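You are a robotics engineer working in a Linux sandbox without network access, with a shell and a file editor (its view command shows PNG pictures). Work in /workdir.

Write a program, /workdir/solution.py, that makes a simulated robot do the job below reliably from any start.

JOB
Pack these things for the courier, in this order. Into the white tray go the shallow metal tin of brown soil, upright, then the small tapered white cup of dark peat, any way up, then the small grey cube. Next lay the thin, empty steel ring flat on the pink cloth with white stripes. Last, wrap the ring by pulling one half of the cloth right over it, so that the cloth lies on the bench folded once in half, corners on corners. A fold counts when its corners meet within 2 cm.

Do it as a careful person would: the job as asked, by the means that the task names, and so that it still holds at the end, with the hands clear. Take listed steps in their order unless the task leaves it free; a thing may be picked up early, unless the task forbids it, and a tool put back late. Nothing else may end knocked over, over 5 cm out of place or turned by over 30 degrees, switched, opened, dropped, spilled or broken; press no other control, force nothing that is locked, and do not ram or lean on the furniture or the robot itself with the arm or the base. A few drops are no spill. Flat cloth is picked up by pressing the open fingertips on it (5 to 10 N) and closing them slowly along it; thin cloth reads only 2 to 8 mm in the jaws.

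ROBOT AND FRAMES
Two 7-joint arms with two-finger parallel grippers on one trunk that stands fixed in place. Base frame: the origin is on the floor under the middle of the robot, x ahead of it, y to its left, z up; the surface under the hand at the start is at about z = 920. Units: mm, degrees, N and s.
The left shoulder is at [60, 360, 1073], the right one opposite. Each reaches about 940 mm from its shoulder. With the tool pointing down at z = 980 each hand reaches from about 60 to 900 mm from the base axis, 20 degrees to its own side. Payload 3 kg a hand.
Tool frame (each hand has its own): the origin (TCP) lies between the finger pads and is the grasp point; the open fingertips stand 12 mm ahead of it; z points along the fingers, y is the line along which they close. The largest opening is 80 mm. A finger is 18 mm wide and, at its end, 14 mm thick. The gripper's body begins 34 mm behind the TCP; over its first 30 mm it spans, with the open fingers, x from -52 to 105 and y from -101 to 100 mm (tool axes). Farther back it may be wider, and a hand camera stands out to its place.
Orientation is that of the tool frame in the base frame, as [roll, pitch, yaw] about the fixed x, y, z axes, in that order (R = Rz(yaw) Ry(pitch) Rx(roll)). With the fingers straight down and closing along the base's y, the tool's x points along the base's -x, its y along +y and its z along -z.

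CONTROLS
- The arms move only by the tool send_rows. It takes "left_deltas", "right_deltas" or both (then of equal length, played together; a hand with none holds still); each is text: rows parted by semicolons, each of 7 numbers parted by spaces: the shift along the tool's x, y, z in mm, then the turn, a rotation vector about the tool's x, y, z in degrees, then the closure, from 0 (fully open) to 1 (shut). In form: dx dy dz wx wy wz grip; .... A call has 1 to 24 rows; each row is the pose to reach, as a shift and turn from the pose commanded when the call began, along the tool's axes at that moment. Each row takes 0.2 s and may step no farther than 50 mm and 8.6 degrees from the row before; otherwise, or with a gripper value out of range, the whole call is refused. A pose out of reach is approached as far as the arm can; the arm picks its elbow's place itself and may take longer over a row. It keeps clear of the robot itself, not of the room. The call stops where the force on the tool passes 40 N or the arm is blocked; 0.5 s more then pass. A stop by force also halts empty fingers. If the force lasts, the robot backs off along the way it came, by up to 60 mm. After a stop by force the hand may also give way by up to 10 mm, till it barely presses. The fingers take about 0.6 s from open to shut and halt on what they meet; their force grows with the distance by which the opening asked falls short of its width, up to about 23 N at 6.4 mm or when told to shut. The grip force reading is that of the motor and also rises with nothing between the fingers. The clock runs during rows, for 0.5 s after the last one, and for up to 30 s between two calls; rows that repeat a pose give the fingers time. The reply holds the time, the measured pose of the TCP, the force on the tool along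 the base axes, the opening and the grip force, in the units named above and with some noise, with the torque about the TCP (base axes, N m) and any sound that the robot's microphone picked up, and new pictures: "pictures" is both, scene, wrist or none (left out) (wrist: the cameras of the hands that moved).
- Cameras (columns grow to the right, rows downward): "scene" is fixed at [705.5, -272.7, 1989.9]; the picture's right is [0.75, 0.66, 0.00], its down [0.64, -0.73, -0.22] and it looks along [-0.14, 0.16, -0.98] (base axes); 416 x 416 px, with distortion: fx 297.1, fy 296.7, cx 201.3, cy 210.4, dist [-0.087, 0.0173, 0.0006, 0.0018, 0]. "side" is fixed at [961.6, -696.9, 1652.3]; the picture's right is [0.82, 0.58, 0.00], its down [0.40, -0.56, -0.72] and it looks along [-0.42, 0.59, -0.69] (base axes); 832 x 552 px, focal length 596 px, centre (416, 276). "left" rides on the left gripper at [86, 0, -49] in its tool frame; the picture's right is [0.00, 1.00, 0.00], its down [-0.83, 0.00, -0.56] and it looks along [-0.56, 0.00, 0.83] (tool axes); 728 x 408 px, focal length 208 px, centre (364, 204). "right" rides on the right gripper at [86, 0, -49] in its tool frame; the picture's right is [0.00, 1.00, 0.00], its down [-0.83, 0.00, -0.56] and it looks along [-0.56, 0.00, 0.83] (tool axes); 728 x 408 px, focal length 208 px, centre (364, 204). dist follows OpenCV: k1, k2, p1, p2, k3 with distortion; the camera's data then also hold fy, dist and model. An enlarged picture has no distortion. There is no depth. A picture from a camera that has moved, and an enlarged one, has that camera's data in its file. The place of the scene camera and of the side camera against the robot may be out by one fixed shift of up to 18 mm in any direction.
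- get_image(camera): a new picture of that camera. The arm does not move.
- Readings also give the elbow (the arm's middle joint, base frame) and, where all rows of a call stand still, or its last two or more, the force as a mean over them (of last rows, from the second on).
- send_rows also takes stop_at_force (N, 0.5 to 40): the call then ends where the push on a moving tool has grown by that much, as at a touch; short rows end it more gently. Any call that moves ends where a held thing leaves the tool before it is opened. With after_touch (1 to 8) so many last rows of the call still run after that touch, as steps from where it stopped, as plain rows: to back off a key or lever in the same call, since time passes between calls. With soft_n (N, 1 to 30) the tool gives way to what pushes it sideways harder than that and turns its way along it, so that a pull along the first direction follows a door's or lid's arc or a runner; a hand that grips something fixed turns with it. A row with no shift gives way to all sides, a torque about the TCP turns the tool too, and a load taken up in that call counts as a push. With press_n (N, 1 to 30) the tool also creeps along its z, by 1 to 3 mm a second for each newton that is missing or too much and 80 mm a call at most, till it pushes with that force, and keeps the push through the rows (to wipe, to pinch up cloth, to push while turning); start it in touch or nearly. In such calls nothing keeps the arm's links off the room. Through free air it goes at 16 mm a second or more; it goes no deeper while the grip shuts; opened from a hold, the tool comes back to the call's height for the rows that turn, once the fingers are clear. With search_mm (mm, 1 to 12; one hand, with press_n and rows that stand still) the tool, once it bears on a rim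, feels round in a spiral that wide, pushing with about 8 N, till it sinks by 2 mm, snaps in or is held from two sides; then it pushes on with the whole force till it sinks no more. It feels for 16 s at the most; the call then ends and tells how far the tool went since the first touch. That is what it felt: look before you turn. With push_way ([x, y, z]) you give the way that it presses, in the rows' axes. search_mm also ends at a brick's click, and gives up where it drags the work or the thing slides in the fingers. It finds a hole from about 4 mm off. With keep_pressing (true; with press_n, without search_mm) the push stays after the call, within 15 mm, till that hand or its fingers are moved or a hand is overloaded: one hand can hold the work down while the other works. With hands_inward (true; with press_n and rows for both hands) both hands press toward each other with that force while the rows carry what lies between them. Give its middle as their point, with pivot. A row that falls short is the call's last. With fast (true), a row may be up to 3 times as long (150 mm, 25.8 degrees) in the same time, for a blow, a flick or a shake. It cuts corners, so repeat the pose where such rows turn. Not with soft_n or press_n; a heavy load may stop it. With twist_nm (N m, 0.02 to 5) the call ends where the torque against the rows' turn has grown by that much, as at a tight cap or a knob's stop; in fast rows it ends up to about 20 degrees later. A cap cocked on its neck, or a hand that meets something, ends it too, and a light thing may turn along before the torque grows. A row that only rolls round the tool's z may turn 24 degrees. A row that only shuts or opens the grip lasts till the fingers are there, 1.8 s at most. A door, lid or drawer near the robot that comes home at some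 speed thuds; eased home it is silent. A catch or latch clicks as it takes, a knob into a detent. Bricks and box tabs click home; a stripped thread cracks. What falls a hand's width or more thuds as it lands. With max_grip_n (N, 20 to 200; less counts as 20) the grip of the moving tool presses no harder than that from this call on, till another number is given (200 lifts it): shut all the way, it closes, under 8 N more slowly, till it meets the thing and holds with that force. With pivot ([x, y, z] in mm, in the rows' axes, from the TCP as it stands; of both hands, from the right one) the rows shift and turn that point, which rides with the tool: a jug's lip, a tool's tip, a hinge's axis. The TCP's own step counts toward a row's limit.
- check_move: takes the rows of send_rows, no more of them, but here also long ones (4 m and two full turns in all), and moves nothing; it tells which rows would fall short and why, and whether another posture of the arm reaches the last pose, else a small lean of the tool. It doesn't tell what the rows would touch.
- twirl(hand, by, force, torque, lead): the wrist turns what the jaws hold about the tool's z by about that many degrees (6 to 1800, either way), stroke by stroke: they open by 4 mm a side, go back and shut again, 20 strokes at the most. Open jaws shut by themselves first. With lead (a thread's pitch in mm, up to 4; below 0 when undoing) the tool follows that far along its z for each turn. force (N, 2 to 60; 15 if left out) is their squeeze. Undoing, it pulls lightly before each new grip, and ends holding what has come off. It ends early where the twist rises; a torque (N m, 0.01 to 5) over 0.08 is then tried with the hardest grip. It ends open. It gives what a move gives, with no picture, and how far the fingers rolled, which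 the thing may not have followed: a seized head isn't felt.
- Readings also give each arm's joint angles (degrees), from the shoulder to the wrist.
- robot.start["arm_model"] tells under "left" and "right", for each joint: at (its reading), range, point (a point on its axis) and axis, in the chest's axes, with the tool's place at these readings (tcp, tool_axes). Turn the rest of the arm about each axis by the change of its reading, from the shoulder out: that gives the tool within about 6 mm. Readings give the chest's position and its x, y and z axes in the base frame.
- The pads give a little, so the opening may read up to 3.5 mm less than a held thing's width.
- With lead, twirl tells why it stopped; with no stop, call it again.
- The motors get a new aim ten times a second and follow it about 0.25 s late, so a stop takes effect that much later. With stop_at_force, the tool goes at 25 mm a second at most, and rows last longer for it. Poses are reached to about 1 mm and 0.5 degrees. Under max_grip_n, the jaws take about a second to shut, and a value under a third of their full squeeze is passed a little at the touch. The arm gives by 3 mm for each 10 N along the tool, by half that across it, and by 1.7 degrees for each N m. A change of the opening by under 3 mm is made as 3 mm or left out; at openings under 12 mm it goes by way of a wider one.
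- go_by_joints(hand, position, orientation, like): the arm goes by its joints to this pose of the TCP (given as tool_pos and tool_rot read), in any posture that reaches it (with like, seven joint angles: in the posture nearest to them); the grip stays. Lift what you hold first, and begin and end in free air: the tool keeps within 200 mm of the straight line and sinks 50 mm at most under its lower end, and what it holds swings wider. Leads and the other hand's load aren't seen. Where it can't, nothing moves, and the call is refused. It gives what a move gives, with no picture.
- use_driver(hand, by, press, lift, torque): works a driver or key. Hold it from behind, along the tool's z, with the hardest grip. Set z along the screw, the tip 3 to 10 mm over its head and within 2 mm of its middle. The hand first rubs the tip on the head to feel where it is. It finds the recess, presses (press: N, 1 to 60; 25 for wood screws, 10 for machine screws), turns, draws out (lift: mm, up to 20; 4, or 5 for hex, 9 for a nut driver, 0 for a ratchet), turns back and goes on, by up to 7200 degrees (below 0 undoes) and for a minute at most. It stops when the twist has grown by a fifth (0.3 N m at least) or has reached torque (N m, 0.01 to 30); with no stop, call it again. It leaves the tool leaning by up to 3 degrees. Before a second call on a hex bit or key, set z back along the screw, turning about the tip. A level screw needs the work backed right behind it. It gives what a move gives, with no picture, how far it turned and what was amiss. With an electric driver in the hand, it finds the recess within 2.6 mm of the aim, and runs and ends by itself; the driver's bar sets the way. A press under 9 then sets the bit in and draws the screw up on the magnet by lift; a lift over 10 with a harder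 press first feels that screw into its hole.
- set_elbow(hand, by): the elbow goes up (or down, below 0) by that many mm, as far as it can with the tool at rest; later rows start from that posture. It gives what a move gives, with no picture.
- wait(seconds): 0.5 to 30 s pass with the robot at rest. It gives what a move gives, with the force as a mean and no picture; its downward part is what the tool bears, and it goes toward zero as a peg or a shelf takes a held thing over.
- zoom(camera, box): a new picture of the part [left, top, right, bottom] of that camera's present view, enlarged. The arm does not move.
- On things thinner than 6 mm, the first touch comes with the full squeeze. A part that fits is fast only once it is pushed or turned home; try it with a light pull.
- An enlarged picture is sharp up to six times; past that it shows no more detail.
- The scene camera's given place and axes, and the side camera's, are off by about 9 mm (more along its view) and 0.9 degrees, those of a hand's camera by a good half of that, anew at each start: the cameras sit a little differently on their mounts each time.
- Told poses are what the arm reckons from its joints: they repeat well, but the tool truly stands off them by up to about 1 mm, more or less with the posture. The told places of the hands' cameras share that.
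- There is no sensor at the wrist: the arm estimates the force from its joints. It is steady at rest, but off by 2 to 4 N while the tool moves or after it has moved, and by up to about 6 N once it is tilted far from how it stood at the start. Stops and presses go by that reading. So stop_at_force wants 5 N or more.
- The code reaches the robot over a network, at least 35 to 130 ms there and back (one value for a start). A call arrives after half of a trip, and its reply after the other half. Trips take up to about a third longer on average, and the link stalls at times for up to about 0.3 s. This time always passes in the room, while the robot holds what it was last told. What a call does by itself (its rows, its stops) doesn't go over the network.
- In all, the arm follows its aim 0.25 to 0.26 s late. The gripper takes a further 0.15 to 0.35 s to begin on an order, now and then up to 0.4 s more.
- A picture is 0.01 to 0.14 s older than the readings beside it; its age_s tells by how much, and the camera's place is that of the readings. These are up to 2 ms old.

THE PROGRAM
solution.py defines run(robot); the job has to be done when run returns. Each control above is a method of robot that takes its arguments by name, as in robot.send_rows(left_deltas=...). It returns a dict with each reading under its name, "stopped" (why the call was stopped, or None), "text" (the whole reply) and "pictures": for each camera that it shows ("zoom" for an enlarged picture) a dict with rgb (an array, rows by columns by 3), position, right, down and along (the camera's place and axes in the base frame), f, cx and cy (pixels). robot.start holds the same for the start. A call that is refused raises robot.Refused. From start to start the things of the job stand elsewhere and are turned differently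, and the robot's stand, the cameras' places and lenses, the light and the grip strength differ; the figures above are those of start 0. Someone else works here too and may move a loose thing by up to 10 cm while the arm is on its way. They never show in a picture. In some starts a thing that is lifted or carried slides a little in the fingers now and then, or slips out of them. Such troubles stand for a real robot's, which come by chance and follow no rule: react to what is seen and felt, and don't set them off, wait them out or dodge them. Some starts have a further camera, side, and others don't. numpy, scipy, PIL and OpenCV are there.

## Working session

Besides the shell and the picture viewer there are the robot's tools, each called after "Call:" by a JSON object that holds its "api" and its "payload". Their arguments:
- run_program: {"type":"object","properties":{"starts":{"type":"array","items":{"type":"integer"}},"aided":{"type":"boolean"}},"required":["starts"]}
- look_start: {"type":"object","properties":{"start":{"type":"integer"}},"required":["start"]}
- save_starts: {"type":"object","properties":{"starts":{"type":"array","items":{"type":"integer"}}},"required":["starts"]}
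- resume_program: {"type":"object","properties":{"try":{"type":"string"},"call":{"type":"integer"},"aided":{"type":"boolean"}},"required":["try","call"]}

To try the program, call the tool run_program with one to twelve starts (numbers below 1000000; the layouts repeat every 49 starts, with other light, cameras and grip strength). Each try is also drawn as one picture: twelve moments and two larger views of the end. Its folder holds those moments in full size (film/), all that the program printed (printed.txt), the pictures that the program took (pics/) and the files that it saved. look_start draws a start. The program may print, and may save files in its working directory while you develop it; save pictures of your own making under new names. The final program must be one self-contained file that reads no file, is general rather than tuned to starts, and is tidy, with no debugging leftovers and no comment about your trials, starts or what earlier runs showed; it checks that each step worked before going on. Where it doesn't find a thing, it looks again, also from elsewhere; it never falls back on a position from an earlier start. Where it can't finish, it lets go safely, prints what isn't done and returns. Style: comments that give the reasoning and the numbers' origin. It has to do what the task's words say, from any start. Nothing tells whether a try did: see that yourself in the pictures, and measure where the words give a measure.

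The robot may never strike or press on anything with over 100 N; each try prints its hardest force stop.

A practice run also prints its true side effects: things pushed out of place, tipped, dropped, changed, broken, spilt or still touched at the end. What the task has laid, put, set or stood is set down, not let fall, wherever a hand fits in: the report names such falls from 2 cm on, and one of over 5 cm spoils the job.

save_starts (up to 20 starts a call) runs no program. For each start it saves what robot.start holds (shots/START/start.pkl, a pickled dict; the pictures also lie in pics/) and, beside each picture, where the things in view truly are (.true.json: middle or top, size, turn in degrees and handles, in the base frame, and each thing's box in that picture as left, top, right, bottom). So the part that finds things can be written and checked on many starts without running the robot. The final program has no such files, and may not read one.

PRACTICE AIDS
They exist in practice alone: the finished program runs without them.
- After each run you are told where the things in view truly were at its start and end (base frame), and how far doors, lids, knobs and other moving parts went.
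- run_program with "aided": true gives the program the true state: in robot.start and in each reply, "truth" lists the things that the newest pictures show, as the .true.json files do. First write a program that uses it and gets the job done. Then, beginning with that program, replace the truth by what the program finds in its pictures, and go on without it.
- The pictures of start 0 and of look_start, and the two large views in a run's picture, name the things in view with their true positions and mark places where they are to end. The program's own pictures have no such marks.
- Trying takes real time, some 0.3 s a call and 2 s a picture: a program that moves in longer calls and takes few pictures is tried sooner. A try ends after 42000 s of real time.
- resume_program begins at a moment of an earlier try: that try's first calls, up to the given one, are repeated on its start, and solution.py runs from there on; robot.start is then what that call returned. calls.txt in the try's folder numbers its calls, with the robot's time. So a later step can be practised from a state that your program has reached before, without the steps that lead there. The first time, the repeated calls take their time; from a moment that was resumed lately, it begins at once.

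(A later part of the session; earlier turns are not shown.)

View /tmp/v.png

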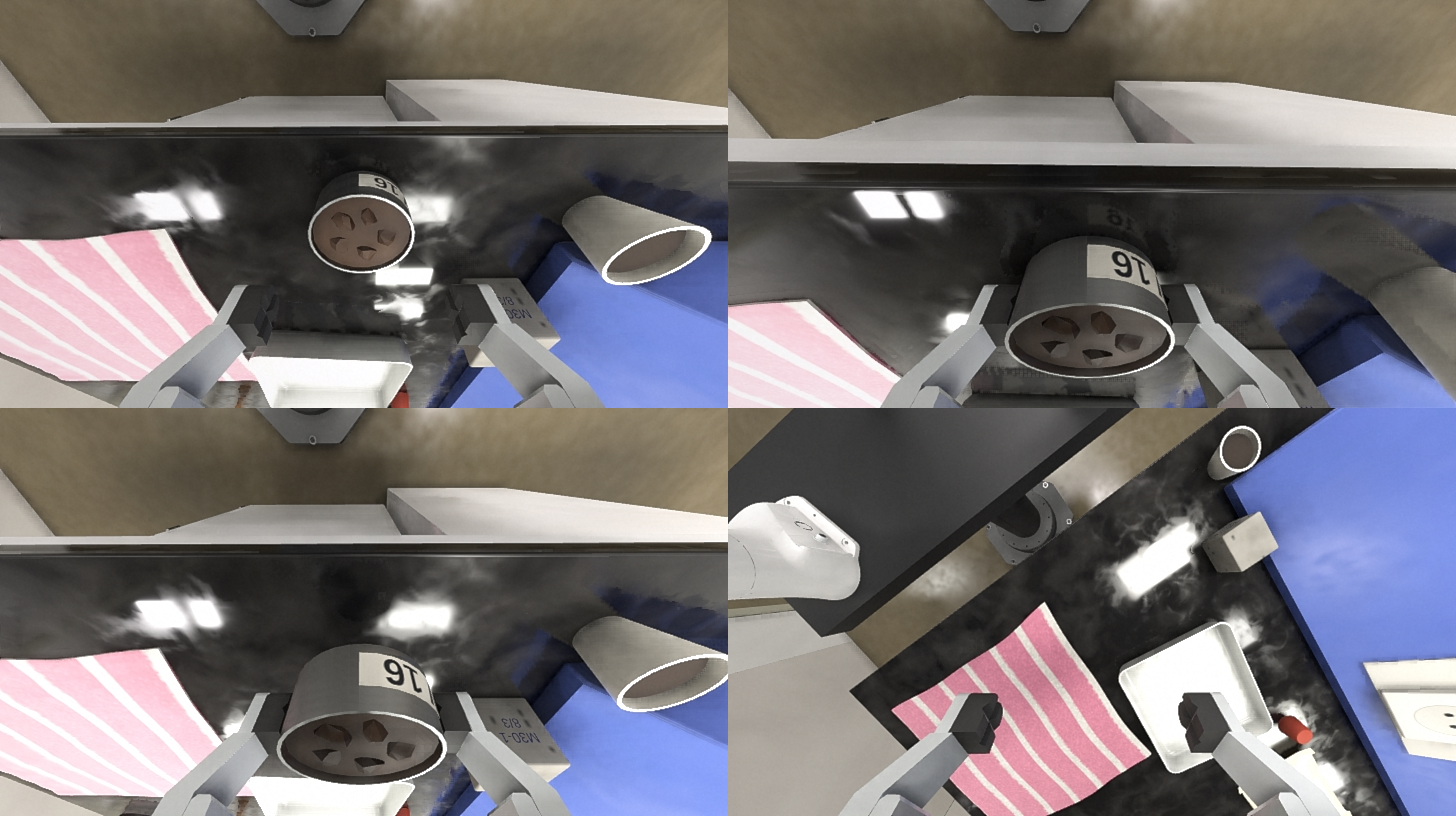

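```bash
cd /workdir; sed -n 1,520p solution.py
```

```text
"""Pack the tin, the cup and the cube into the tray, then wrap the ring in the cloth.

How it goes about it:
  1. Both hands look at the cloth from several sides. The pictures have to agree, which
     gives the true mounting of each camera; after that, places are good to about 1 mm.
  2. A thing is found by the outline of its top, in pictures redrawn as plans at that height.
  3. Grips, places and ways are chosen by the room that they leave round a model of the hand.
  4. Each step is looked at or felt before and after, and is done again if it went wrong.

Units are mm, degrees and N, in the base frame. A pose is [x, y, z, yaw, tilt, opening]: yaw 0
has the hand's camera on the robot's side, and a tilt above 0 raises the camera's side.
"""
import itertools
from contextlib import suppress
from dataclasses import dataclass, replace

import cv2
import numpy as np
from scipy.optimize import least_squares
from scipy.spatial import ConvexHull, cKDTree
from scipy.spatial.transform import Rotation

BENCH = 920.0  # height of the bench, from the job sheet
CLOTH_TOP, TRAY_FLOOR = BENCH + 2, BENCH + 4  # over it by the cloth's and the tray's thickness
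HANDS = ("left", "right")
SIDE = {"left": 1, "right": -1}
SHOULDER = {hand: np.array([60.0, 360 * SIDE[hand], 1073]) for hand in HANDS}
# A square that holds all that the hands can reach in front of the robot.
AREA_MIDDLE, AREA_HALF = np.array([600.0, 0.0]), 620


class Trouble(Exception):
    """A step went wrong; the caller looks again and tries anew."""


class Lost(Trouble):
    """The tray has gone from where it was."""


class Halt(Exception):
    """To go on might do harm."""


# ---------------------------------------------------------------- geometry


def heading(angle):
    """The level unit vector, or vectors, at this angle from the base's x."""
    angle = np.radians(angle)
    return np.stack([np.cos(angle), np.sin(angle)], -1)


def bearing(vector):
    return np.degrees(np.arctan2(vector[..., 1], vector[..., 0]))


def wrap(angle, period=360):
    return (angle + period / 2) % period - period / 2


def norm(vectors):
    return np.sqrt((vectors * vectors).sum(-1))


def unit(vector):
    return vector / norm(vector)


def spin(angle):
    """Columns: the level axes of a frame that is turned by this angle."""
    return np.stack([heading(angle), heading(angle + 90)], -1)


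def grid(*values):
    """All combinations of these values, one to a row."""
    return np.array(list(itertools.product(*values)), float)


def axes(poses):
    """The tool's axes, as columns, at one pose or many."""
    yaw, tilt = np.radians(poses[..., 3]), np.radians(poses[..., 4])
    cy, sy, ct, st = np.cos(yaw), np.sin(yaw), np.cos(tilt), np.sin(tilt)
    return np.stack([np.stack([-cy * ct, -sy * ct, st], -1),
                     np.stack([-sy, cy, 0 * cy], -1),
                     np.stack([-cy * st, -sy * st, -ct], -1)], -1)


def carried(points, poses):
    """Where points of the tool frame are at one pose or many."""
    return points @ np.swapaxes(axes(poses), -1, -2) + poses[..., None, :3]


def at_height(pose, z):
    return np.r_[pose[:2], z, pose[3:]]


def opened(pose, opening):
    return np.r_[pose[:5], opening]


def block(x, y, z, pitch=12):
    """Points on the faces of a box with these ranges."""
    ranges = np.sort([x, y, z], 1)
    points = grid(*(np.linspace(a, b, int(np.ceil((b - a) / pitch)) + 1) for a, b in ranges))
    return points[((points == ranges[:, 0]) | (points == ranges[:, 1])).any(1)]


def drum(radius, heights):
    """Points on a cylinder round the z axis."""
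    rim = radius * heading(np.arange(0, 360, 22.5))
    return np.vstack([np.c_[rim, np.full(len(rim), z)] for z in heights])


# The hand's parts in its tool frame. The job sheet gives only the box round them all, too
# coarse beside the rail; these sizes are read from pictures of one hand taken by the other.
BODY = [block((-22, 22), (-102, 102), (-34, -112), 22),  # housing
        block((-53, -30), (-18, 18), (-44, -83), 20),  # box on its back
        drum(21, (-17, 17))[:, [0, 2, 1]] + (94, 0, -67),  # camera, with 3 mm for its mounting
        block((-30, 30), (20, 90), (-115, -155), 40),  # button head
        drum(45, (-110, -140, -170, -210))]  # wrist


def fingers(opening):
    """The two fingers: 15 mm thick at the pad, flaring to 27 mm at the root."""
    section = np.array([(0, 12), (15, 12), (0, 3), (15, 3), (0, -6), (16, -6), (21, -14),
                        (27, -22), (15, -22), (27, -34), (15, -34)], float)
    return [np.array([(x, side * (opening / 2 + y), z) for x in (-9.5, 0, 9.5) for y, z in section])
            for side in (-1, 1)]


def hand_points(opening):
    return np.vstack(fingers(opening) + BODY)


# ---------------------------------------------------------------- the things

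@dataclass(frozen=True, eq=False)
class Kind:
    """A thing's shape: an upright prism on a rectangle with round corners (or a circle).

    Shapes of one name are equal: they are the same thing, standing or lying.
    """
    name: str
    half: tuple  # half of its length and width; the jaws close across the width
    corner: float  # radius of the corners
    height: float
    rim: float  # how far inside the outline the middle of its bright rim runs
    period: float  # the turn after which it looks the same; 0 if round
    grip: float = 0  # height of the grip above its foot
    slopes: tuple = ()  # of a round thing on its side: the angles at which its axis may rise toward its open end, x
    taper: float = 0  # by how much its radius then grows for each mm along x
    upset: bool = False  # it has to be stood up before it is packed

    @property
    def lying(self):
        return bool(self.slopes)

    def __eq__(self, other):
        return isinstance(other, Kind) and self.name == other.name

    def __hash__(self):
        return hash(self.name)


# Sizes as measured on the things. The grips keep the fingertips (12 mm below the grip) off
# the bench and lie above the middle, so that the thing hangs steadily.
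TIN = Kind("tin", (30, 30), 30, 28, 0.5, 0, 19)
CUP = Kind("cup", (23, 23), 23, 40, 1.8, 0, 31)
CUBE = Kind("cube", (25, 25), 0, 50, 0, 90, 35)
RING = Kind("ring", (32, 32), 32, 20, 1.0, 0, 16)
TRAY = Kind("tray", (95, 85), 14, 30, 0.5, 180)
# How the tin and the cup may come to rest after a fall.
LYING_TIN = Kind("tin", (14, 30), 0, 60, 0, 180, 35, slopes=(0,), upset=True)
# With its base on the tray's rim it rests at 25 to 60 degrees: outside these it tips over or off the rim.
LEANING_TIN = replace(LYING_TIN, period=360, slopes=(28, 42, 56))
UPTURNED_TIN = replace(TIN, upset=True)
ENDWISE_TIN = replace(LYING_TIN, half=(30, 14), grip=44)  # the lying tin, for jaws that close on its ends
LYING_CUP = Kind("cup", (20, 19.3), 0, 44, 0, 360, 18, slopes=(10.5,), taper=0.185)
UPTURNED_CUP = replace(CUP, rim=7.4, grip=25)
SHAPES = {TIN: [TIN, LYING_TIN, LEANING_TIN, UPTURNED_TIN], CUP: [CUP, LYING_CUP, UPTURNED_CUP]}
TRAY_WALL = 8  # the tray's wall leans, and takes this much of its floor


@dataclass
class Thing:
    kind: Kind
    xy: np.ndarray
    yaw: float = 0.0
    foot: float = BENCH
    score: float = 0.0  # how well it matched the pictures, 0 to 1

    def beside(self, points):
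        """Level distance of points from the outline; below 0 inside."""
        kind = self.kind
        q = abs((points[..., :2] - self.xy) @ spin(self.yaw)) - np.subtract(kind.half, kind.corner)
        return norm(np.maximum(q, 0)) + np.minimum(q.max(-1), 0) - kind.corner

    def gap(self, points):
        """Distance of points from the thing; of the tray, from its wall."""
        side = self.beside(points)
        if self.kind is TRAY:
            side = abs(side + TRAY_WALL / 2) - TRAY_WALL / 2
        return corner_gap(side, points[..., 2] - self.foot - self.kind.height)

    def outline(self, inset=0.0, pitch=1.0):
        """Points along the outline, from the thing's middle, and the angles of their normals."""
        core, radius = np.subtract(self.kind.half, self.kind.corner), self.kind.corner - inset
        corners = core * [(1, 1), (-1, 1), (-1, -1), (1, -1)]
        points, normals = [], []
        for i in range(4):
            bend = 90 * i + np.linspace(0, 90, int(radius * np.pi / 2 / pitch), endpoint=False)
            a, b = corners[[i, (i + 1) % 4]] + radius * heading(90 * i + 90)
            side = np.linspace(a, b, int(norm(b - a) / pitch), endpoint=False)
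            points += [corners[i] + radius * heading(bend), side]
            normals += [bend, np.full(len(side), 90 * i + 90)]
        return np.vstack(points) @ spin(self.yaw).T, np.concatenate(normals) + self.yaw

    def points(self):
        """Points on its side, from foot to top."""
        rim = self.xy + self.outline(pitch=10)[0]
        return np.vstack([np.c_[rim, np.full(len(rim), self.foot + z)]
                          for z in np.linspace(0, self.kind.height, 3)])


def corner_gap(side, above):
    """Distance from a prism, given the distances beside it and above its top."""
    return np.where((side > 0) & (above > 0), np.hypot(side, above), np.maximum(side, above))


@dataclass
class Rail:
    """The blue socket rail: a long prism with sloping sides, cut off square at its near end."""
    xy: np.ndarray  # middle of the near end
    yaw: float  # the way it runs from there
    # Its section, by triangulation: half widths at the foot and the top, its height, and the
    # height of the upright lip at its foot.
    FOOT, TOP, HEIGHT, LIP = 131.0, 23.0, 130.0, 10.0

    def gap(self, points):
        q = (points[..., :2] - self.xy) @ spin(self.yaw)
        side, z = abs(q[..., 1]) - self.FOOT, points[..., 2] - BENCH
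        run, rise = self.FOOT - self.TOP, self.HEIGHT - self.LIP
        slope = (side * rise + (z - self.LIP) * run) / np.hypot(rise, run)
        return corner_gap(-q[..., 0], np.maximum(np.maximum(slope, side), z - self.HEIGHT))


class Clutter:
    """Things that are none of the job's: a patch of the bench, all taken as of one height."""

    def __init__(self, sheet, patch, height):
        self.sheet, self.height = sheet, height
        cells = cv2.distanceTransform((~patch).astype(np.uint8), cv2.DIST_L2, 5)
        self.distance = sheet.cell * np.minimum(cells, sheet.count)  # it is endless if the patch is empty

    def gap(self, points):
        return corner_gap(self.distance[self.sheet.cells(points)], points[..., 2] - BENCH - self.height)


class Column:
    """An arm's own base and shoulder, which stand within 100 mm of its first axis."""

    def __init__(self, hand):
        self.xy = SHOULDER[hand][:2]

    def gap(self, points):
        return norm(points[..., :2] - self.xy) - 100


# ---------------------------------------------------------------- pictures


class Camera:
    """What is learnt about one camera: its colour cast, and how it truly sits on its mount."""

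    def __init__(self, rgb, shift, turn):
        # Most of the room is black, grey or white, so the middling tint is near the cast, however
        # strong that is. The pixels that are neutral by it, within 15 %, then tell it more exactly.
        pixels = rgb.reshape(-1, 3)[::7].astype(float)
        pixels = pixels[(pixels.max(1) > 20) & (pixels.max(1) < 250)]
        tints = pixels / pixels.mean(1, keepdims=True)
        self.cast = np.median(tints, 0)
        for _ in range(4):
            self.cast = np.median(tints[np.ptp(tints / self.cast, axis=1) < 0.15], 0)
        self.mount = np.zeros(6)  # shift and turn against the told pose, in the camera's axes
        self.doubt = np.repeat([shift, turn], 3)  # how large these are likely to be


class View:
    """One picture, with the pixels marked that the robot's own parts don't hide."""

    def __init__(self, camera, picture, parts):
        self.camera = camera
        rgb = picture["rgb"]
        balanced = rgb / camera.cast
        # A clipped channel reads too low. In white and in pink it is no lower than the others.
        self.rgb = np.where(rgb > 250, balanced.max(2, keepdims=True), balanced).clip(0, 255).astype(np.uint8)
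        # The told centre counts from the picture's corner, OpenCV from the first pixel's middle.
        self.lens = np.array([[picture["f"], 0, picture["cx"] - 0.5],
                              [0, picture["f"], picture["cy"] - 0.5], [0, 0, 1]])
        self.told = (np.array(picture["position"], float),
                     np.array([picture["right"], picture["down"], picture["along"]], float).T)
        self.parts = parts
        self.mask()

    def frame(self, mount=None):
        """The camera's true place and axes."""
        mount = self.camera.mount if mount is None else mount
        place, told = self.told
        return place + told @ mount[:3], told @ Rotation.from_rotvec(mount[3:], degrees=True).as_matrix()

    def mask(self):
        place, frame = self.frame()
        hidden = np.zeros(self.rgb.shape[:2], np.uint8)
        for part in self.parts:
            q = (part - place) @ frame @ self.lens.T
            q = q[q[:, 2] > 10]
            if len(q) > 2 and norm(part.mean(0) - place) > 40:  # not the camera's own case
                cv2.fillConvexPoly(hidden, cv2.convexHull((q[:, :2] / q[:, 2:]).astype(np.int32)), 1)
        hidden[[0, -1]] = hidden[:, [0, -1]] = 1
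        self.open = 1 - cv2.dilate(hidden, np.ones((7, 7), np.uint8))

    def sharpness(self, points):
        """Pixels to the millimetre, roughly, on a level face at these points."""
        way = self.frame()[0] - points
        return self.lens[0, 0] * np.sqrt(np.maximum(way[..., 2], 0) / norm(way) ** 3)

    def weight(self, points):
        """How much the view counts there; beyond 1.5 pixels to the mm there is no more to gain."""
        return np.minimum(self.sharpness(points), 1.5) ** 2

    def sample(self, image, points):
        """What the picture, or a map made from it, holds at these rows of points."""
        place, frame = self.frame()
        q = ((points - place) @ frame @ self.lens.T).astype(np.float32)
        return cv2.remap(image, q[..., :2] / q[..., 2:], None, cv2.INTER_LINEAR)

    def plan(self, sheet):
        """The picture redrawn on the sheet, and which of the sheet's cells it shows."""
        place, frame = self.frame()
        warp = self.lens @ frame.T @ np.c_[sheet.cell * np.eye(3)[:, :2], sheet.origin - place]
        size, back = (sheet.count, sheet.count), cv2.WARP_INVERSE_MAP
        rgb = self.rgb
        crowding = self.sharpness(np.r_[sheet.middle, sheet.z]) * sheet.cell
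        if crowding > 1.5:  # several pixels to a cell: thin rims would break up
            rgb = cv2.GaussianBlur(rgb, (0, 0), 0.4 * crowding)
        image = cv2.warpPerspective(rgb, warp, size, flags=back | cv2.INTER_CUBIC,
                                    borderMode=cv2.BORDER_REPLICATE)
        shown = cv2.warpPerspective(self.open, warp, size, flags=back | cv2.INTER_NEAREST) > 0
        cells = np.arange(sheet.count)
        return image, shown & (warp[2, 0] * cells + warp[2, 1] * cells[:, None] + warp[2, 2] > 0)


class Sheet:
    """A level square of cells at height z; columns run along x, rows along y."""

    def __init__(self, middle, half, z, cell):
        self.middle, self.z, self.cell = np.array(middle[:2], float), z, cell
        self.count = 2 * int(half / cell) + 1
        self.origin = np.r_[self.middle - self.count // 2 * cell, z]

    def place(self, cells):
        """Places of cells that are given as (column, row)."""
        return self.origin[:2] + np.asarray(cells) * self.cell

    def cells(self, places):
        """The rows and the columns of the cells that are nearest to these places."""
        cells = ((places[..., :2] - self.origin[:2]) / self.cell).round().astype(int).clip(0, self.count - 1)
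        return cells[..., 1], cells[..., 0]

    def points(self):
        """All the cells' places, with their height."""
        places = self.place(np.indices((self.count, self.count)).T)
        return np.dstack([places, np.full(places.shape[:2], self.z)])

    def places(self, mask):
        return self.place(np.argwhere(mask)[:, ::-1])

    def disc(self, width):
        cells = 2 * int(width / self.cell / 2) + 1
        return cv2.getStructuringElement(cv2.MORPH_ELLIPSE, (cells, cells))

    def grown(self, mask, by):
        return cv2.dilate(mask.astype(np.uint8), self.disc(2 * by)) > 0

    def shrunk(self, mask, by):
        return ~self.grown(~mask, by)


def largest(mask):
    count, labels, stats, _ = cv2.connectedComponentsWithStats(mask.astype(np.uint8))
    return labels == 1 + stats[1:, cv2.CC_STAT_AREA].argmax() if count > 1 else mask


class Colours:
    """Colour classes of a balanced picture. They go by ratios, as the exposure varies widely.

    red and blue are the excesses over green, as shares of the red channel. The cloth's pink
    has 0.2 to 0.4 and about 0.1, the soil 0.14 to 0.24 and about -0.1, the peat under 0.12.
    """

    def __init__(self, image):
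        r, g, b = image.astype(np.float32).transpose(2, 0, 1)
        red, blue = (r - g) / (r + 5), (b - g) / (r + 5)
        self.grey = (r + g + b) / 3
        self.pink = (red > 0.1) & (blue > 0.03) & (blue < 1.3 * red) & (r > 80)
        self.brown = (red > 0.115) & (red < 0.33) & (blue < -0.03) & (r > 35)
        self.blue = (b > 1.2 * r) & (b > 1.1 * g) & (b > 50)
        self.neutral = (abs(red) < 0.1) & (abs(blue + 0.01) < 0.1)
        self.warm = (r > 1.5 * b) & (red > 0.18) & (r > 90)  # wood and red rubber

    def inside(self, kind):
        """Where the picture has the colour of what lies within this kind's top outline."""
        if kind is TIN or kind is LEANING_TIN:
            return self.brown
        if kind is CUP:
            return (self.grey < 135) & ~self.blue & ~self.warm
        if kind.upset:  # the tin's metal mirrors the room
            return ~self.pink & ~self.blue & ~self.brown & (self.grey > 60)
        if kind is RING:  # empty: it shows the bench or the cloth
            return ~self.brown & ~self.blue
        return self.neutral & (self.grey > (70 if kind is CUBE else 120))


def blur(image, sigma):
    return cv2.GaussianBlur(image, (0, 0), sigma)


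def slopes(image):
    return cv2.Sobel(image, -1, 1, 0, scale=1 / 8), cv2.Sobel(image, -1, 0, 1, scale=1 / 8)


# ---------------------------------------------------------------- calibration


def cloth_edges(view, middle):
    """Edges on and round the cloth: their rays, their normals, and which are its outline."""
    sheet = Sheet(middle, 260, CLOTH_TOP, 1.0)
    image, shown = view.plan(sheet)
    pink = sheet.shrunk(Colours(image).pink & shown, 4)
    green = blur(image[..., 1].astype(np.float32), 1.6)  # tells pink from both white and black
    gx, gy = slopes(green)
    # Edges of at least 2.5 to 5 grey levels a millimetre; the weave has less.
    edges = cv2.Canny((64 * gx).astype(np.int16), (64 * gy).astype(np.int16), 160, 320, L2gradient=True)
    edges = (edges > 0) & sheet.grown(pink, 15) & sheet.shrunk(shown, 4)
    if edges.sum() < 300 or not pink.any():
        return None
    normals = np.c_[gx[edges], gy[edges]]
    outer = cv2.erode(green, sheet.disc(11))[edges] < 0.6 * np.median(green[pink])
    place, frame = view.frame()
    points = np.c_[sheet.places(edges), np.full(len(normals), sheet.z)]
    return (points - place) @ frame, normals / norm(normals)[:, None], outer


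def calibrate(views, middle):
    """Set the cameras' mounts so that the cloth's edges fall together in all views.

    Returns whether they do: over half of them then have a partner within 3 mm.
    """
    cameras = list({id(view.camera): view.camera for view in views}.values())
    seen = [(view, *edges) for view in views if (edges := cloth_edges(view, middle))]
    if len(seen) < 4:
        return False
    # One more unknown for each view: how far bright parts bloom into dark ones.
    doubt = np.concatenate([camera.doubt for camera in cameras] + [np.ones(len(seen))])
    x = np.zeros(len(doubt))

    def landing(view, rays, mount):
        place, frame = view.frame(mount)
        way = rays @ frame.T
        return place[:2] + way[:, :2] * (CLOTH_TOP - place[2]) / way[:, 2:]

    for gate in (70, 50, 35, 25, 16, 10, 6, 4, 3, 3):
        sets = []
        for k, (view, rays, normals, outer) in enumerate(seen):
            if gate > 20:  # the stripes repeat every 60 mm: leave them out till the fit is near
                rays, normals = rays[outer], normals[outer]
            first, bloom = 6 * cameras.index(view.camera), 6 * len(cameras) + k
            mount = x[first:first + 6]
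            points = landing(view, rays, mount)
            rates = np.zeros((len(points), 2, len(x)))
            for i, step in enumerate(np.eye(6) * 0.01):
                rates[..., first + i] = (landing(view, rays, mount + step) - points) / 0.01
            rates[..., bloom] = normals
            points += x[bloom] * normals
            sets.append((points, normals, rates, cKDTree(np.c_[points, 2 * gate * normals])))
        matrix, pull, shares = np.diag(doubt ** -2.0), -x / doubt ** 2, []
        for (pa, na, ra, ta), (pb, nb, rb, tb) in itertools.permutations(sets, 2):
            far, b = tb.query(ta.data[::6], distance_upper_bound=gate)
            a, b = 6 * np.flatnonzero(np.isfinite(far)), b[np.isfinite(far)]
            normals = (na[a] + nb[b]) / 2
            misses = ((pa[a] - pb[b]) * normals).sum(1)
            rates = np.einsum("ij,ijk->ik", normals, ra[a] - rb[b])
            weights = 1 / (gate ** 2 + 9 * misses ** 2)
            matrix += rates.T @ (rates * weights[:, None])
            pull -= rates.T @ (misses * weights)
            shares.append(6 * len(a) / max(1, min(len(pa), len(pb))))
        x += np.linalg.solve(matrix, pull)
    if np.mean(shares) < 0.5:
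        return False
    for i, camera in enumerate(cameras):
        camera.mount = x[6 * i:6 * i + 6]
    for view in views:
        view.mask()
    return True


# ---------------------------------------------------------------- finding things


def edge_field(grey, cell):
    """Edge directions as (cos, sin) of the doubled angle, of length near 1 on any clear edge.

    Doubling makes both flanks of a thin rim count alike, on a dark bench as in a glare.
    """
    gx, gy = slopes(blur(np.log(grey + 25), 0.7))
    size = np.hypot(gx, gy) + 1e-6
    width = max(0.7, 1.3 / cell)
    field = blur(np.dstack([(gx * gx - gy * gy) / size, 2 * gx * gy / size]), width)
    peak = cv2.dilate(blur(size, width), np.ones((2 * int(2 * width) + 1,) * 2, np.uint8))
    return field / (peak + 0.012 * cell)[..., None]  # 1.2 % a millimetre is grain, not an edge
```

```bash
cd /workdir; sed -n 521,1010p solution.py
```

```text
def match(kind, views, middle, reach, cell, yaws, foot):
    """How well the kind's top fits at each place within reach: sheet, scores and best yaws."""
    margin = int(np.hypot(*kind.half) / cell) + 3
    sheet = Sheet(middle, reach + margin * cell, foot + kind.height, cell)
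    weights = [view.weight(np.r_[sheet.middle, sheet.z]) for view in views]
    if reach > 200:  # no view is the best all over the bench
        weights = np.ones(len(views))
    sums = np.zeros((sheet.count, sheet.count, 4), np.float32)
    for view, weight in zip(views, weights):
        image, shown = view.plan(sheet)
        if shown.any():
            colours = Colours(image)
            shown &= ~sheet.shrunk(colours.blue, 3 + cell)  # the rail hides what is behind it
            if kind is CUBE:  # it is as bright as the cloth, and would have no edge against it
                colours.grey[colours.pink] /= 3
            layers = [edge_field(colours.grey, cell), colours.inside(kind), shown]
            sums += np.float32(weight) * shown[..., None] * np.dstack(layers)
    means = sums / (sums[..., 3:] + np.float32(0.05 * max(weights) + 1e-9))
    size = 2 * margin + 1
    cells = (np.indices((size, size)).T - margin) * cell
    scores = []
    for yaw in yaws:
        model = Thing(kind, np.zeros(2), yaw)
        points, normals = model.outline(kind.rim, cell / 2)
        line = np.zeros((2, size, size), np.float32)
        column, row = np.round(points / cell + margin).astype(int).T
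        for layer, values in zip(line, heading(2 * normals).T):
            np.add.at(layer, (row, column), values / len(points))
        core = (model.beside(cells) < -8).astype(np.float32)
        *edges, coloured, shown = (cv2.matchTemplate(means[..., i].copy(), kernel, cv2.TM_CCORR)
                                   for i, kernel in enumerate([*line, core / core.sum(), core / core.sum()]))
        # Most of what shows of the inside has to be of the right colour; half of a tray may be filled.
        colour = coloured / np.maximum(shown, 0.4) / (0.5 if kind is TRAY else 0.7)
        scores.append(sum(edges) * np.minimum(colour, 1))
    origin = sheet.place([margin, margin])
    return origin, np.max(scores, 0), np.asarray(yaws)[np.argmax(scores, 0)]


def match_lying(kind, views, sheet, tries):
    """How well a lying thing fits at each [x, y, yaw, slope]. Its outline differs from view to view."""
    (length, radius), taper = kind.half, kind.taper
    # The arcs of its two ends, its two sides and then its back: x is along its axis, z toward the camera.
    arc, x = heading(np.linspace(20, 160, 8)), np.linspace(-length, length, 6)[1:-1]
    points = np.vstack([np.c_[np.full(8, end), (radius + taper * end) * arc] for end in (-length, length)]
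                       + [np.c_[x, side * (radius + taper * x), 0 * x] for side in (-1, 1)])
    tangents = np.vstack([np.c_[np.zeros(8), -arc[:, 1], arc[:, 0]]] * 2
                         + [np.tile([1, side * taper, 0], (4, 1)) for side in (-1, 1)])
    back = np.vstack([np.c_[np.full(4, end / 2), radius * arc[2:6]] for end in (-length, length)])
    if kind is LEANING_TIN:  # its soil shows from above, and tells more
        back = np.c_[np.full(8, length), radius / 2 * heading(np.arange(0, 360, 45))]
    middles = np.c_[tries[:, :2], np.full(len(tries), sheet.z)]
    level, up = heading(tries[:, 3]).T
    along = np.c_[level[:, None] * heading(tries[:, 2]), up]
    edges, coloured, weights = 0, 0, 0.1
    for view in sorted(views, key=lambda view: -view.weight(middles).mean())[:5]:
        image, shown = view.plan(sheet)
        colours, eye, weight = Colours(image), view.frame()[0], view.weight(middles)
        aside = np.cross(eye - middles, along)
        aside /= norm(aside)[:, None]
        frames = np.stack([along, aside, np.cross(along, aside)], 1)
        rays = [middles[:, None] - eye + part @ frames for part in (points, points + tangents, back)]
        first, second, third = (eye[:2] + ray[..., :2] * (sheet.z - eye[2]) / ray[..., 2:] for ray in rays)
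        field = (edge_field(colours.grey, sheet.cell) * shown[..., None])[sheet.cells(first)]
        edges += weight * (field * heading(2 * bearing(second - first) + 180)).sum(-1).mean(1)
        coloured += weight * (colours.inside(kind) & shown)[sheet.cells(third)].mean(1)
        weights += weight * shown[sheet.cells(first)].mean(1)
    # A plain edge has one flank where a bright rim has two; 1.15 puts their scores on one scale.
    return 1.15 * edges / weights * np.minimum(coloured / weights / 0.8, 1)


def soil_ahead(tin, view):
    """The lying tin, turned so that its x is the open end, by the colour of the end that faces the camera."""
    yaw = tin.yaw + 180 * ((view.frame()[0][:2] - tin.xy) @ heading(tin.yaw) < 0)
    # The upper half of that end: the lower one may be hidden by what the tin has rolled against.
    face = Sheet(tin.xy + tin.kind.half[0] * heading(yaw), 4, tin.foot + 0.75 * tin.kind.height, 1.0)
    r, g, b = view.plan(face)[0].mean((0, 1))
    # In soil each channel is 6 to 15 % over the next; the metal base mirrors grey, pink or blue.
    return replace(tin, yaw=yaw + 180 * (min(r - g, g - b) < 0.025 * (r + 5)))


def spot_lying(kind, views, middle, reach, others):
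    """The best match for a lying thing: all places and turns are tried, then the best more finely."""
    span = np.arange(-reach, reach + 1, 5)
    tries = grid(middle[0] + span, middle[1] + span, np.arange(0, kind.period, 15), kind.slopes)
    for other in others:
        tries = tries[other.gap(np.c_[tries[:, :2], np.full(len(tries), BENCH)]) > 8]
        if kind is LEANING_TIN and other.kind is TRAY:  # the rim then lies 15 to 28 mm behind its middle
            tries = tries[abs(other.beside(tries[:, :2] - 21 * heading(tries[:, 2]))) < 8]
    if not len(tries):
        return Thing(kind, middle)
    for cell, kept, step in ((3.0, 100, 2.0), (1.5, 20, 1.0), (1.0, 1, 0.0)):
        scores = match_lying(kind, views, Sheet(middle, reach + 70, BENCH + 2 + kind.half[1], cell), tries)
        best = tries[np.argsort(-scores)[:kept]]
        tries = (best[:, None] + step * grid((-1, 0, 1), (-1, 0, 1), (-3, 0, 3), (-2, 0, 2))).reshape(-1, 4)
    return Thing(kind, best[0, :2], best[0, 2], score=scores.max())


def spot(kind, views, middle, reach, others, foot=BENCH):
    """The best match for a kind near a place and apart from the others: coarsely, then finely."""
    others = [other for other in others if other.kind != kind]
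    if kind.lying:
        return spot_lying(kind, views, middle, reach, others)
    others = [other for other in others if TRAY not in (kind, other.kind)]
    cell = 3.0 if kind is TRAY else 2.0
    step = np.degrees(1.6 * cell / np.hypot(*kind.half))  # moves the corners by 1.6 cells
    origin, scores, yaws = match(kind, views, middle, reach, cell, np.arange(0, kind.period or 1, step), foot)
    places = origin + cell * np.indices(scores.shape).T
    for other in others:
        scores[other.beside(places) < kind.half[1] - 10] = 0
    peaks = np.argwhere((scores == cv2.dilate(scores, np.ones((11, 11), np.uint8))) & (scores > 0.5 * scores.max()))
    best = Thing(kind, np.array(middle[:2], float))
    for row, column in sorted(peaks, key=lambda peak: -scores[tuple(peak)])[:4]:
        near = yaws[row, column] + step * np.linspace(-1, 1, 9) if kind.period else [0.0]
        corner, fine, fine_yaws = match(kind, views, places[row, column], 5, 0.7, near, foot)
        if fine.max() > best.score:
            top = np.argwhere(fine > 0.95 * fine.max()).mean(0)
            best = Thing(kind, corner + 0.7 * top[::-1], fine_yaws.flat[fine.argmax()], foot, float(fine.max()))
    return best


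def cube_marks(view, cube, yaw, tilt):
    """The pores and the writing on the face of the cube at which a tool with this yaw and tilt would point."""
    cube = spot(CUBE, [view], cube.xy, 4, [], cube.foot)  # fitted to this view alone, the camera's errors cancel
    span, half = np.arange(-22, 23), CUBE.height / 2  # 1 mm to a cell, ending 3 mm short of the edges
    points = carried(grid(span, span, [-half]), np.r_[cube.xy, cube.foot + half, yaw, tilt])
    grey = view.sample(view.rgb, points.reshape(len(span), -1, 3)).mean(2, dtype=np.float32)
    # A mark is a dark spot under 9 mm wide. The padding makes a dark edge wider than that.
    grey = np.pad(blur(np.log(grey + 10), 1), 8, "edge")
    depth = cv2.morphologyEx(grey, cv2.MORPH_BLACKHAT, cv2.getStructuringElement(cv2.MORPH_ELLIPSE, (9, 9)))
    # The mortar's grain is under 4 % darker. From 7 % on all marks count alike, so a deep one can't outvote the rest.
    return blur(depth[10:-10, 10:-10].clip(0.04, 0.07) - 0.04, 1.5)


def likeness(marks, others):
    """How alike two faces are, 0 to 1, at the best of four turns and of shifts by up to 4 mm."""
    best = max(cv2.matchTemplate(np.pad(others, 4), np.rot90(marks, turns).copy(), cv2.TM_CCORR).max()
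               for turns in range(4))
    return best / (np.linalg.norm(marks) * np.linalg.norm(others) + 1e-9)


def sag(before, after, thing, lift):
    """How far a thing slid down in the fingers in this lift: the drop at which it looks most as it did."""
    rim, normals = thing.outline()
    height, eye = thing.kind.height, before.frame()[0]
    # Its top and the side that faces the camera, each with a margin that takes in the edges.
    facing = rim[(heading(normals) * (eye[:2] - thing.xy - rim)).sum(1) > 0]
    points = np.vstack([np.c_[share * rim, np.full(len(rim), height)] for share in np.linspace(0.2, 1.1, 20)]
                       + [np.c_[facing, np.full(len(facing), z)] for z in range(-2, height)])
    points = (points + np.r_[thing.xy, thing.foot])[None]
    shown = before.sample(before.open, points) > 0
    first, second = (edge_field(Colours(view.rgb).grey, 1.0) for view in (before, after))
    first = before.sample(first, points)[shown].ravel()
    # By 30 mm even the cube would have left the fingertips.
    later = np.array([after.sample(second, points + lift - (0, 0, drop))[shown].ravel() for drop in range(30)])
    scores = later @ first / (norm(later) + 1e-9)
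    return np.argmax(scores)


def agreed(views, sheet, test):
    """For each cell: in how many views it passes the test, and how many show it."""
    passed, seen = np.zeros((2, sheet.count, sheet.count), int)
    for view in views:
        image, shown = view.plan(sheet)
        passed += test(Colours(image)) & shown
        seen += shown
    return passed, seen


def cloth_patch(views, sheet):
    """The cells that the cloth covers, by the vote of the views, and the cells that they show."""
    votes = np.zeros((sheet.count, sheet.count))
    seen = np.zeros(votes.shape, bool)
    for view in views:
        image, shown = view.plan(sheet)
        colours = Colours(image)
        pink = sheet.grown(sheet.shrunk(colours.pink & shown, 4), 4)
        if pink.any():
            # The stripes, one of them along an edge, are about 12 mm wide; white that is over
            # 20 mm wide is a glare or the tray.
            white = (colours.grey > 0.65 * np.median(colours.grey[pink])) & ~pink
            white &= ~sheet.grown(sheet.shrunk(white, 10), 12) & sheet.grown(pink, 15)
            votes += view.weight(sheet.points()) * shown * np.where(pink | white, 1, -1)
            seen |= shown
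    patch = sheet.shrunk(sheet.grown(votes > 0, 3), 3)
    return largest(sheet.grown(sheet.shrunk(patch, 2), 2)), seen


def farthest(places, way):
    """The place that lies farthest along this way."""
    reach = places @ way / norm(way)
    return places[reach > reach.max() - 2].mean(0)


def pinkness(views, sheet):
    """For each cell: 1 where the views show pink, -1 where they show something else, 0 if unseen."""
    votes = total = 0
    for view in views:
        image, shown = view.plan(sheet)
        weight = view.weight(sheet.points()) * shown
        votes, total = votes + weight * np.where(Colours(image).pink, 1, -1), total + weight
    return (votes / (total + 0.02)).astype(np.float32)


def pink_body(views, sheet):
    """The cells that the views show pink, without specks, and with the stripes between them."""
    pink = sheet.grown(sheet.shrunk(pinkness(views, sheet) > 0, 3), 3)
    return largest(sheet.shrunk(sheet.grown(pink, 12), 12))


def pink_corners(views, middle, half=340, cell=1.5):
    """The four corners of the cloth's pink, anticlockwise; None if no cloth is seen."""
    sheet = Sheet(middle, half, CLOTH_TOP, cell)
    places = sheet.places(pink_body(views, sheet))
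    if len(places) * cell ** 2 < 130 * 130:  # more than a pink card
        return None
    yaw = cv2.minAreaRect(places.astype(np.float32))[2]
    return np.array([farthest(places, heading(yaw + 45 + 90 * i)) for i in range(4)])


def cloth_corner(views, near, outward):
    """The cloth's corner that points this way, within 40 mm of a place; None if it isn't seen."""
    sheet = Sheet(near, 80, CLOTH_TOP, 1.0)
    patch, seen = cloth_patch(views, sheet)
    if patch.any():
        corner = farthest(sheet.places(patch), outward)
        if norm(corner - near) < 40 and not (norm(sheet.places(~seen) - corner) < 6).any():
            return corner
    return None


def pink_reach(views, place, way, width):
    """How far the pink reaches beyond a place, along a strip of this width; None if there is none."""
    sheet = Sheet(place, 70, CLOTH_TOP, 1.0)
    beyond, aside = ((sheet.places(pink_body(views, sheet)) - place) @ spin(bearing(way))).T
    beyond = beyond[abs(aside) < width / 2]
    return beyond[beyond > beyond.max() - 2].mean() if len(beyond) else None


class Cloth:
    """The cloth as it lay open: its corners, and its pink pattern, which no glare can add to."""
    SEARCH = 30  # half of the stripes' spacing

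    def __init__(self, views, near):
        self.pink = pink_corners(views, near)
        if self.pink is None:
            raise Trouble("the cloth is not to be seen")
        self.sheet = sheet = Sheet(self.pink.mean(0), 330, CLOTH_TOP, 1.0)
        self.pattern = pinkness(views, sheet)
        # A white stripe may run along an edge. Its median width is taken, as a glare spoils parts of it.
        hem = sheet.places(cloth_patch(views, sheet)[0] & ~pink_body(views, sheet))
        self.corners = self.pink.copy()
        for ends in ([0, 1], [1, 2], [2, 3], [3, 0]):
            a, b = self.pink[ends]
            outward, along = ((hem - a) @ spin(bearing(b - a) - 90)).T
            counts = np.histogram(along[abs(outward) < 25], 10, (0, norm(b - a)))[0]
            self.corners[ends] += np.median(counts) / (norm(b - a) / 10) * heading(bearing(b - a) - 90)
        self.middle = self.corners.mean(0)
        self.sides = norm(self.corners - np.roll(self.corners, 1, 0))

    def bulge(self, views, place, outward):
        """The edges are wavy: how far the one that should pass through this place lies beyond it."""
        reach = pink_reach(views, place, outward, 18)  # the width of a finger
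        hem = ((self.corners - self.pink) @ outward).max()
        return 0.0 if reach is None else np.clip(reach + hem, -12, 12)

    def shift(self, views, place, half=60):
        """How far the cloth round this place has moved since; None if that can't be told."""
        now = pinkness(views, Sheet(place, half, CLOTH_TOP, 1.0))
        size = len(now) + 2 * self.SEARCH
        then = cv2.getRectSubPix(self.pattern, (size, size), tuple(map(float, place - self.sheet.origin[:2])))
        scores = cv2.matchTemplate(then, now, cv2.TM_CCORR) / (abs(now).sum() + 1)
        best = self.SEARCH - np.argwhere(scores > scores.max() - 0.01)[:, ::-1]
        # A score of 0.7 is 85 % of the cells alike. With an edge out of sight the peak is a long ridge.
        clear = scores.max() > 0.7 and np.ptp(best, axis=0).max() < 15 and abs(best).max() < self.SEARCH
        return best.mean(0) if clear else None


def find_clutter(views, known):
    """Bags, bungs and the like (up to 30 mm high), and wooden things (the stamp: 80 mm)."""
    def patch(height, test):
        sheet = Sheet(AREA_MIDDLE, AREA_HALF, BENCH + height, 4.0)
        passed, seen = agreed(views, sheet, test)
        apart = np.all([near(sheet.points() - [0, 0, height]) > 25 for near in known], 0)
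        # A glare lies elsewhere in each view, so only real things pass in nearly all of them.
        return sheet, sheet.grown(sheet.shrunk((passed >= 0.8 * seen) & (seen > 2) & apart, 4), 10)

    return [Clutter(*patch(10, lambda colours: colours.warm | (colours.grey > 160) & ~colours.pink), 30),
            Clutter(*patch(50, lambda colours: colours.warm), 80)]


def find_rail(views):
    """Fit the rail so that the rays along the border of its blue just graze it."""
    sheet = Sheet(AREA_MIDDLE + [200, 0], AREA_HALF + 300, BENCH + 20, 6.0)
    passed, seen = agreed(views, sheet, lambda colours: colours.blue | (colours.grey > 170))
    blue = agreed(views, sheet, lambda colours: colours.blue)[0]
    # The sockets on it are white. The fit starts from the blue patch that all views agree on.
    patch = largest(sheet.shrunk((passed == seen) & (blue >= 2), 6))
    if patch.sum() * sheet.cell ** 2 < 100 * 100:
        return None
    places = sheet.places(patch)
    starts, ways = [], []
    for view in views:
        mask = largest(cv2.morphologyEx(Colours(view.rgb).blue.astype(np.uint8), cv2.MORPH_OPEN, np.ones((3, 3))))
        if mask.sum() > 2000:
            pixels = cv2.findContours(mask.astype(np.uint8), cv2.RETR_EXTERNAL, cv2.CHAIN_APPROX_NONE)[0][0][::3, 0]
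            pixels = pixels[view.open[pixels[:, 1], pixels[:, 0]] > 0]
            place, frame = view.frame()
            ways.append(np.c_[pixels, np.ones(len(pixels))] @ np.linalg.inv(view.lens).T @ frame.T)
            starts.append(np.tile(place, (len(pixels), 1)))
    starts, ways = np.vstack(starts)[:, None], np.vstack(ways)[:, None]
    heights = BENCH + np.linspace(0, Rail.HEIGHT, 14)[:, None]
    rays = starts + ways * (heights - starts[..., 2:]) / ways[..., 2:]
    rays = rays[(ways[:, 0, 2] < 0) & (norm(rays[:, 0, :2]) < 1300)]

    def misses(x):
        return Rail(x[:2], x[2]).gap(rays).min(1).clip(-60, 60)

    def guess(yaw):
        along, across = ((places @ spin(yaw)).T)
        near_side = np.percentile(across, 1 if across.mean() > 0 else 99)
        return np.r_[spin(yaw) @ [np.percentile(along, 0.5), near_side + np.sign(across.mean()) * Rail.FOOT], yaw]

    def best(tries, scale):
        x = min(tries, key=lambda x: np.minimum(abs(misses(x)), 25).sum())
        return least_squares(misses, x, loss="cauchy", f_scale=scale, x_scale=[1, 1, 0.2]).x

    x = best(map(guess, range(-90, 90, 4)), 10)
    # A socket or an arm may cut the patch short, so the end is sought all along the line.
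    x = best((x + np.r_[along * heading(x[2]), 0] for along in range(-900, 301, 15)), 10)
    x = best([x], 2)
    return Rail(x[:2], x[2])


# ---------------------------------------------------------------- the arms


def wrist(hand, poses):
    """Where the forearm ends. From the arm's model: 207 mm behind the TCP, 88 mm off its axis."""
    along = axes(poses)[..., 2]
    flange = poses[..., :3] - 207 * along
    back = SHOULDER[hand] - flange
    back -= (back * along).sum(-1, keepdims=True) * along
    return flange + 88 * back / norm(back)[..., None]


def forearm(hand, poses):
    """Points under the forearm, which is 110 mm thick and bows sideways. At worst it lies level."""
    joint = wrist(hand, poses)
    frame = spin(bearing(SHOULDER[hand] - joint))
    level = joint[:, None, :2] + grid(range(0, 161, 40), range(-80, 81, 40)) @ np.swapaxes(frame, -1, -2)
    return np.dstack([level, np.broadcast_to(joint[:, 2:] - 60, level.shape[:2])])


def twist(hand, poses):
    """About what the last joint reads; it runs from -209 to 119."""
    return SIDE[hand] * (poses[..., 3] - bearing(poses[..., :2] - SHOULDER[hand][:2]))


def unwound(hand, poses, near=-45):
    """The poses with their yaw counted so that the last joint reads as near as can be to this."""
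    poses = np.array(poses, float)
    poses[..., 3] -= SIDE[hand] * 360 * np.round((twist(hand, poses) - near) / 360)
    return poses


def strain(hand, poses):
    """A cost that is 0 for easy poses, about 10 at the arm's limits and steep beyond them."""
    span = norm(wrist(hand, poses) - SHOULDER[hand])  # 719 when stretched, 170 when folded up
    excess = np.stack([(span - 680) / 32, (260 - span) / 80, (abs(twist(hand, poses) + 45) - 125) / 27])
    return 10 * (np.maximum(excess, 0) ** 3).sum(0) + 100 * (excess > 1.1).any(0)


def drawn_in(hand, pose):
    """The pose, drawn toward the shoulder till the arm has 70 mm of reach to spare."""
    pose = unwound(hand, pose)
    while norm(wrist(hand, pose) - SHOULDER[hand]) > 650:
        pose[:2] -= 10 * unit(pose[:2] - SHOULDER[hand][:2])
    return pose


def steps(path, pace):
    """Poses along the path's straight legs, no farther apart than pace (mm, degrees, mm of opening)."""
    poses = []
    for a, b in zip(path, path[1:]):
        count = max(norm(b[:3] - a[:3]) / pace[0], norm(b[3:5] - a[3:5]) / pace[1], abs(b[5] - a[5]) / pace[2])
        if count > 0.05:
            poses.extend(np.linspace(a, b, int(np.ceil(count)) + 1)[1:])
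    return np.array(poses or path[-1:])


# Steps for a row of 0.2 s. The robot allows 50 mm and 8.6 degrees.
BRISK, STEADY, GENTLE = (45, 8, 80), (28, 6, 80), (10, 3, 80)


def paced(path, pace):
    """Poses along a path, one to a row. The arm lags by a row, so it rests a row at each bend."""
    return np.vstack([[*steps([a, b], pace), b] for a, b in zip(path, path[1:]) if abs(a - b).max() > 2] or path[-1:])


class Rig:
    """The robot, moved by poses in the base frame."""

    def __init__(self, robot):
        self.robot = robot
        self.pose = {hand: np.r_[np.zeros(5), 80.0] for hand in HANDS}
        self.frame = {}
        self.load = {hand: None for hand in HANDS}  # points of what a hand holds, in its frame
        self.knocks = 0  # how often a move has ended on something that wasn't seen
        self.note(robot.start)
        pictures = robot.start["pictures"]
        # The job sheet tells how far off the cameras' given places and axes may be.
        self.cameras = {hand: Camera(pictures[hand]["rgb"], 4, 0.5) for hand in HANDS}
        self.cameras["scene"] = Camera(pictures["scene"]["rgb"], 20, 1)
        self.scene = pictures["scene"]

    def note(self, reply):
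        self.reading = reply
        for hand in HANDS:
            frame = Rotation.from_euler("xyz", reply[hand + "_tool_rot"], degrees=True).as_matrix()
            yaw, tilt = bearing(frame[:2, 1]) - 90, bearing(np.array([-frame[2, 2], frame[2, 0]]))
            pose = np.r_[reply[hand + "_tool_pos"], yaw, tilt, self.pose[hand][5]]
            self.pose[hand] = unwound(hand, pose, reply[hand + "_joint angles"][6])
            self.frame[hand] = frame

    def width(self, hand):
        return self.reading[hand + "_grip_width"]

    def rows(self, hand, poses):
        """The poses as rows for the robot, which count from the tool as it stands."""
        frame = self.frame[hand]
        turns = Rotation.from_matrix(frame.T @ axes(poses)).as_rotvec(degrees=True)
        for before, turn in zip(turns, turns[1:]):
            if norm(turn - before) > 270:  # past half a turn, go on the same way round
                turn -= 360 * unit(turn)
        table = np.c_[(poses[:, :3] - self.pose[hand][:3]) @ frame, turns, 1 - poses[:, 5].clip(0, 80) / 80]
        return "; ".join(" ".join(f"{value:.3f}" for value in row) for row in table)

    def can_follow(self, *stages):
        """Ask the robot whether it can make these moves, each a path for one hand or both, in turn."""
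        poses = {hand: [pose] for hand, pose in self.pose.items()}
        for paths in stages:
            for hand, path in paths.items():
                poses[hand].extend(paced([poses[hand][-1], *path], BRISK))
            count = max(map(len, poses.values()))
            for rows in poses.values():
                rows.extend(rows[-1:] * (count - len(rows)))
        # The check takes 24 rows, of any length: the bends, and the rest spread evenly.
        moving = np.diff(list(poses.values()), axis=1).any(2)
        bends = 1 + np.flatnonzero((moving[:, :-1] & ~moving[:, 1:]).any(0))[:20]
        some = np.union1d(bends, np.linspace(count - 1, 1, 24 - len(bends)).round()).astype(int)
        reply = self.robot.check_move(**{hand + "_deltas": self.rows(hand, np.array(rows)[some])
                                         for hand, rows in poses.items()})
        return "fall short" not in reply["text"]

    def play(self, poses, **options):
        """Send each hand its poses, one to a row. Returns why they were cut short, or None."""
        count = max(map(len, poses.values()))
        calls = int(np.ceil(count / 24))
        for numbers in np.array_split(np.arange(count), calls):
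            part = {hand: rows[np.minimum(numbers, len(rows) - 1)] for hand, rows in poses.items()}
            reply = self.robot.send_rows(**{hand + "_deltas": self.rows(hand, rows) for hand, rows in part.items()},
                                         **options)
            for hand, rows in part.items():
                self.pose[hand][5] = rows[-1, 5]
            self.note(reply)
            if "left the tool" in (reply["stopped"] or ""):  # the jaws are still on their way to shut
                self.note(self.robot.wait(seconds=0.5))
            if reply["stopped"] or "out of reach" in reply["text"]:
                return reply["stopped"] or "out of reach"
        return None

    def move(self, paths, pace=BRISK):
        """Take each hand along its path."""
        if why := self.play({hand: paced([self.pose[hand], *path], pace) for hand, path in paths.items()}):
            self.knocks += "force" in why or "blocked" in why
            if self.knocks > 2:
                raise Halt("the arms keep meeting something that isn't seen")
            raise Trouble(f"a move was cut short ({why})")

    def tried(self, paths, pace=BRISK):
        """The same where it may fail. Returns whether the hands got there."""
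        with suppress(Trouble):
            self.move(paths, pace)
            return True
        return False

    def lower(self, hand, pose):
        """Go over the pose and slowly down to it, or to a touch. Returns by how much it fell short."""
```

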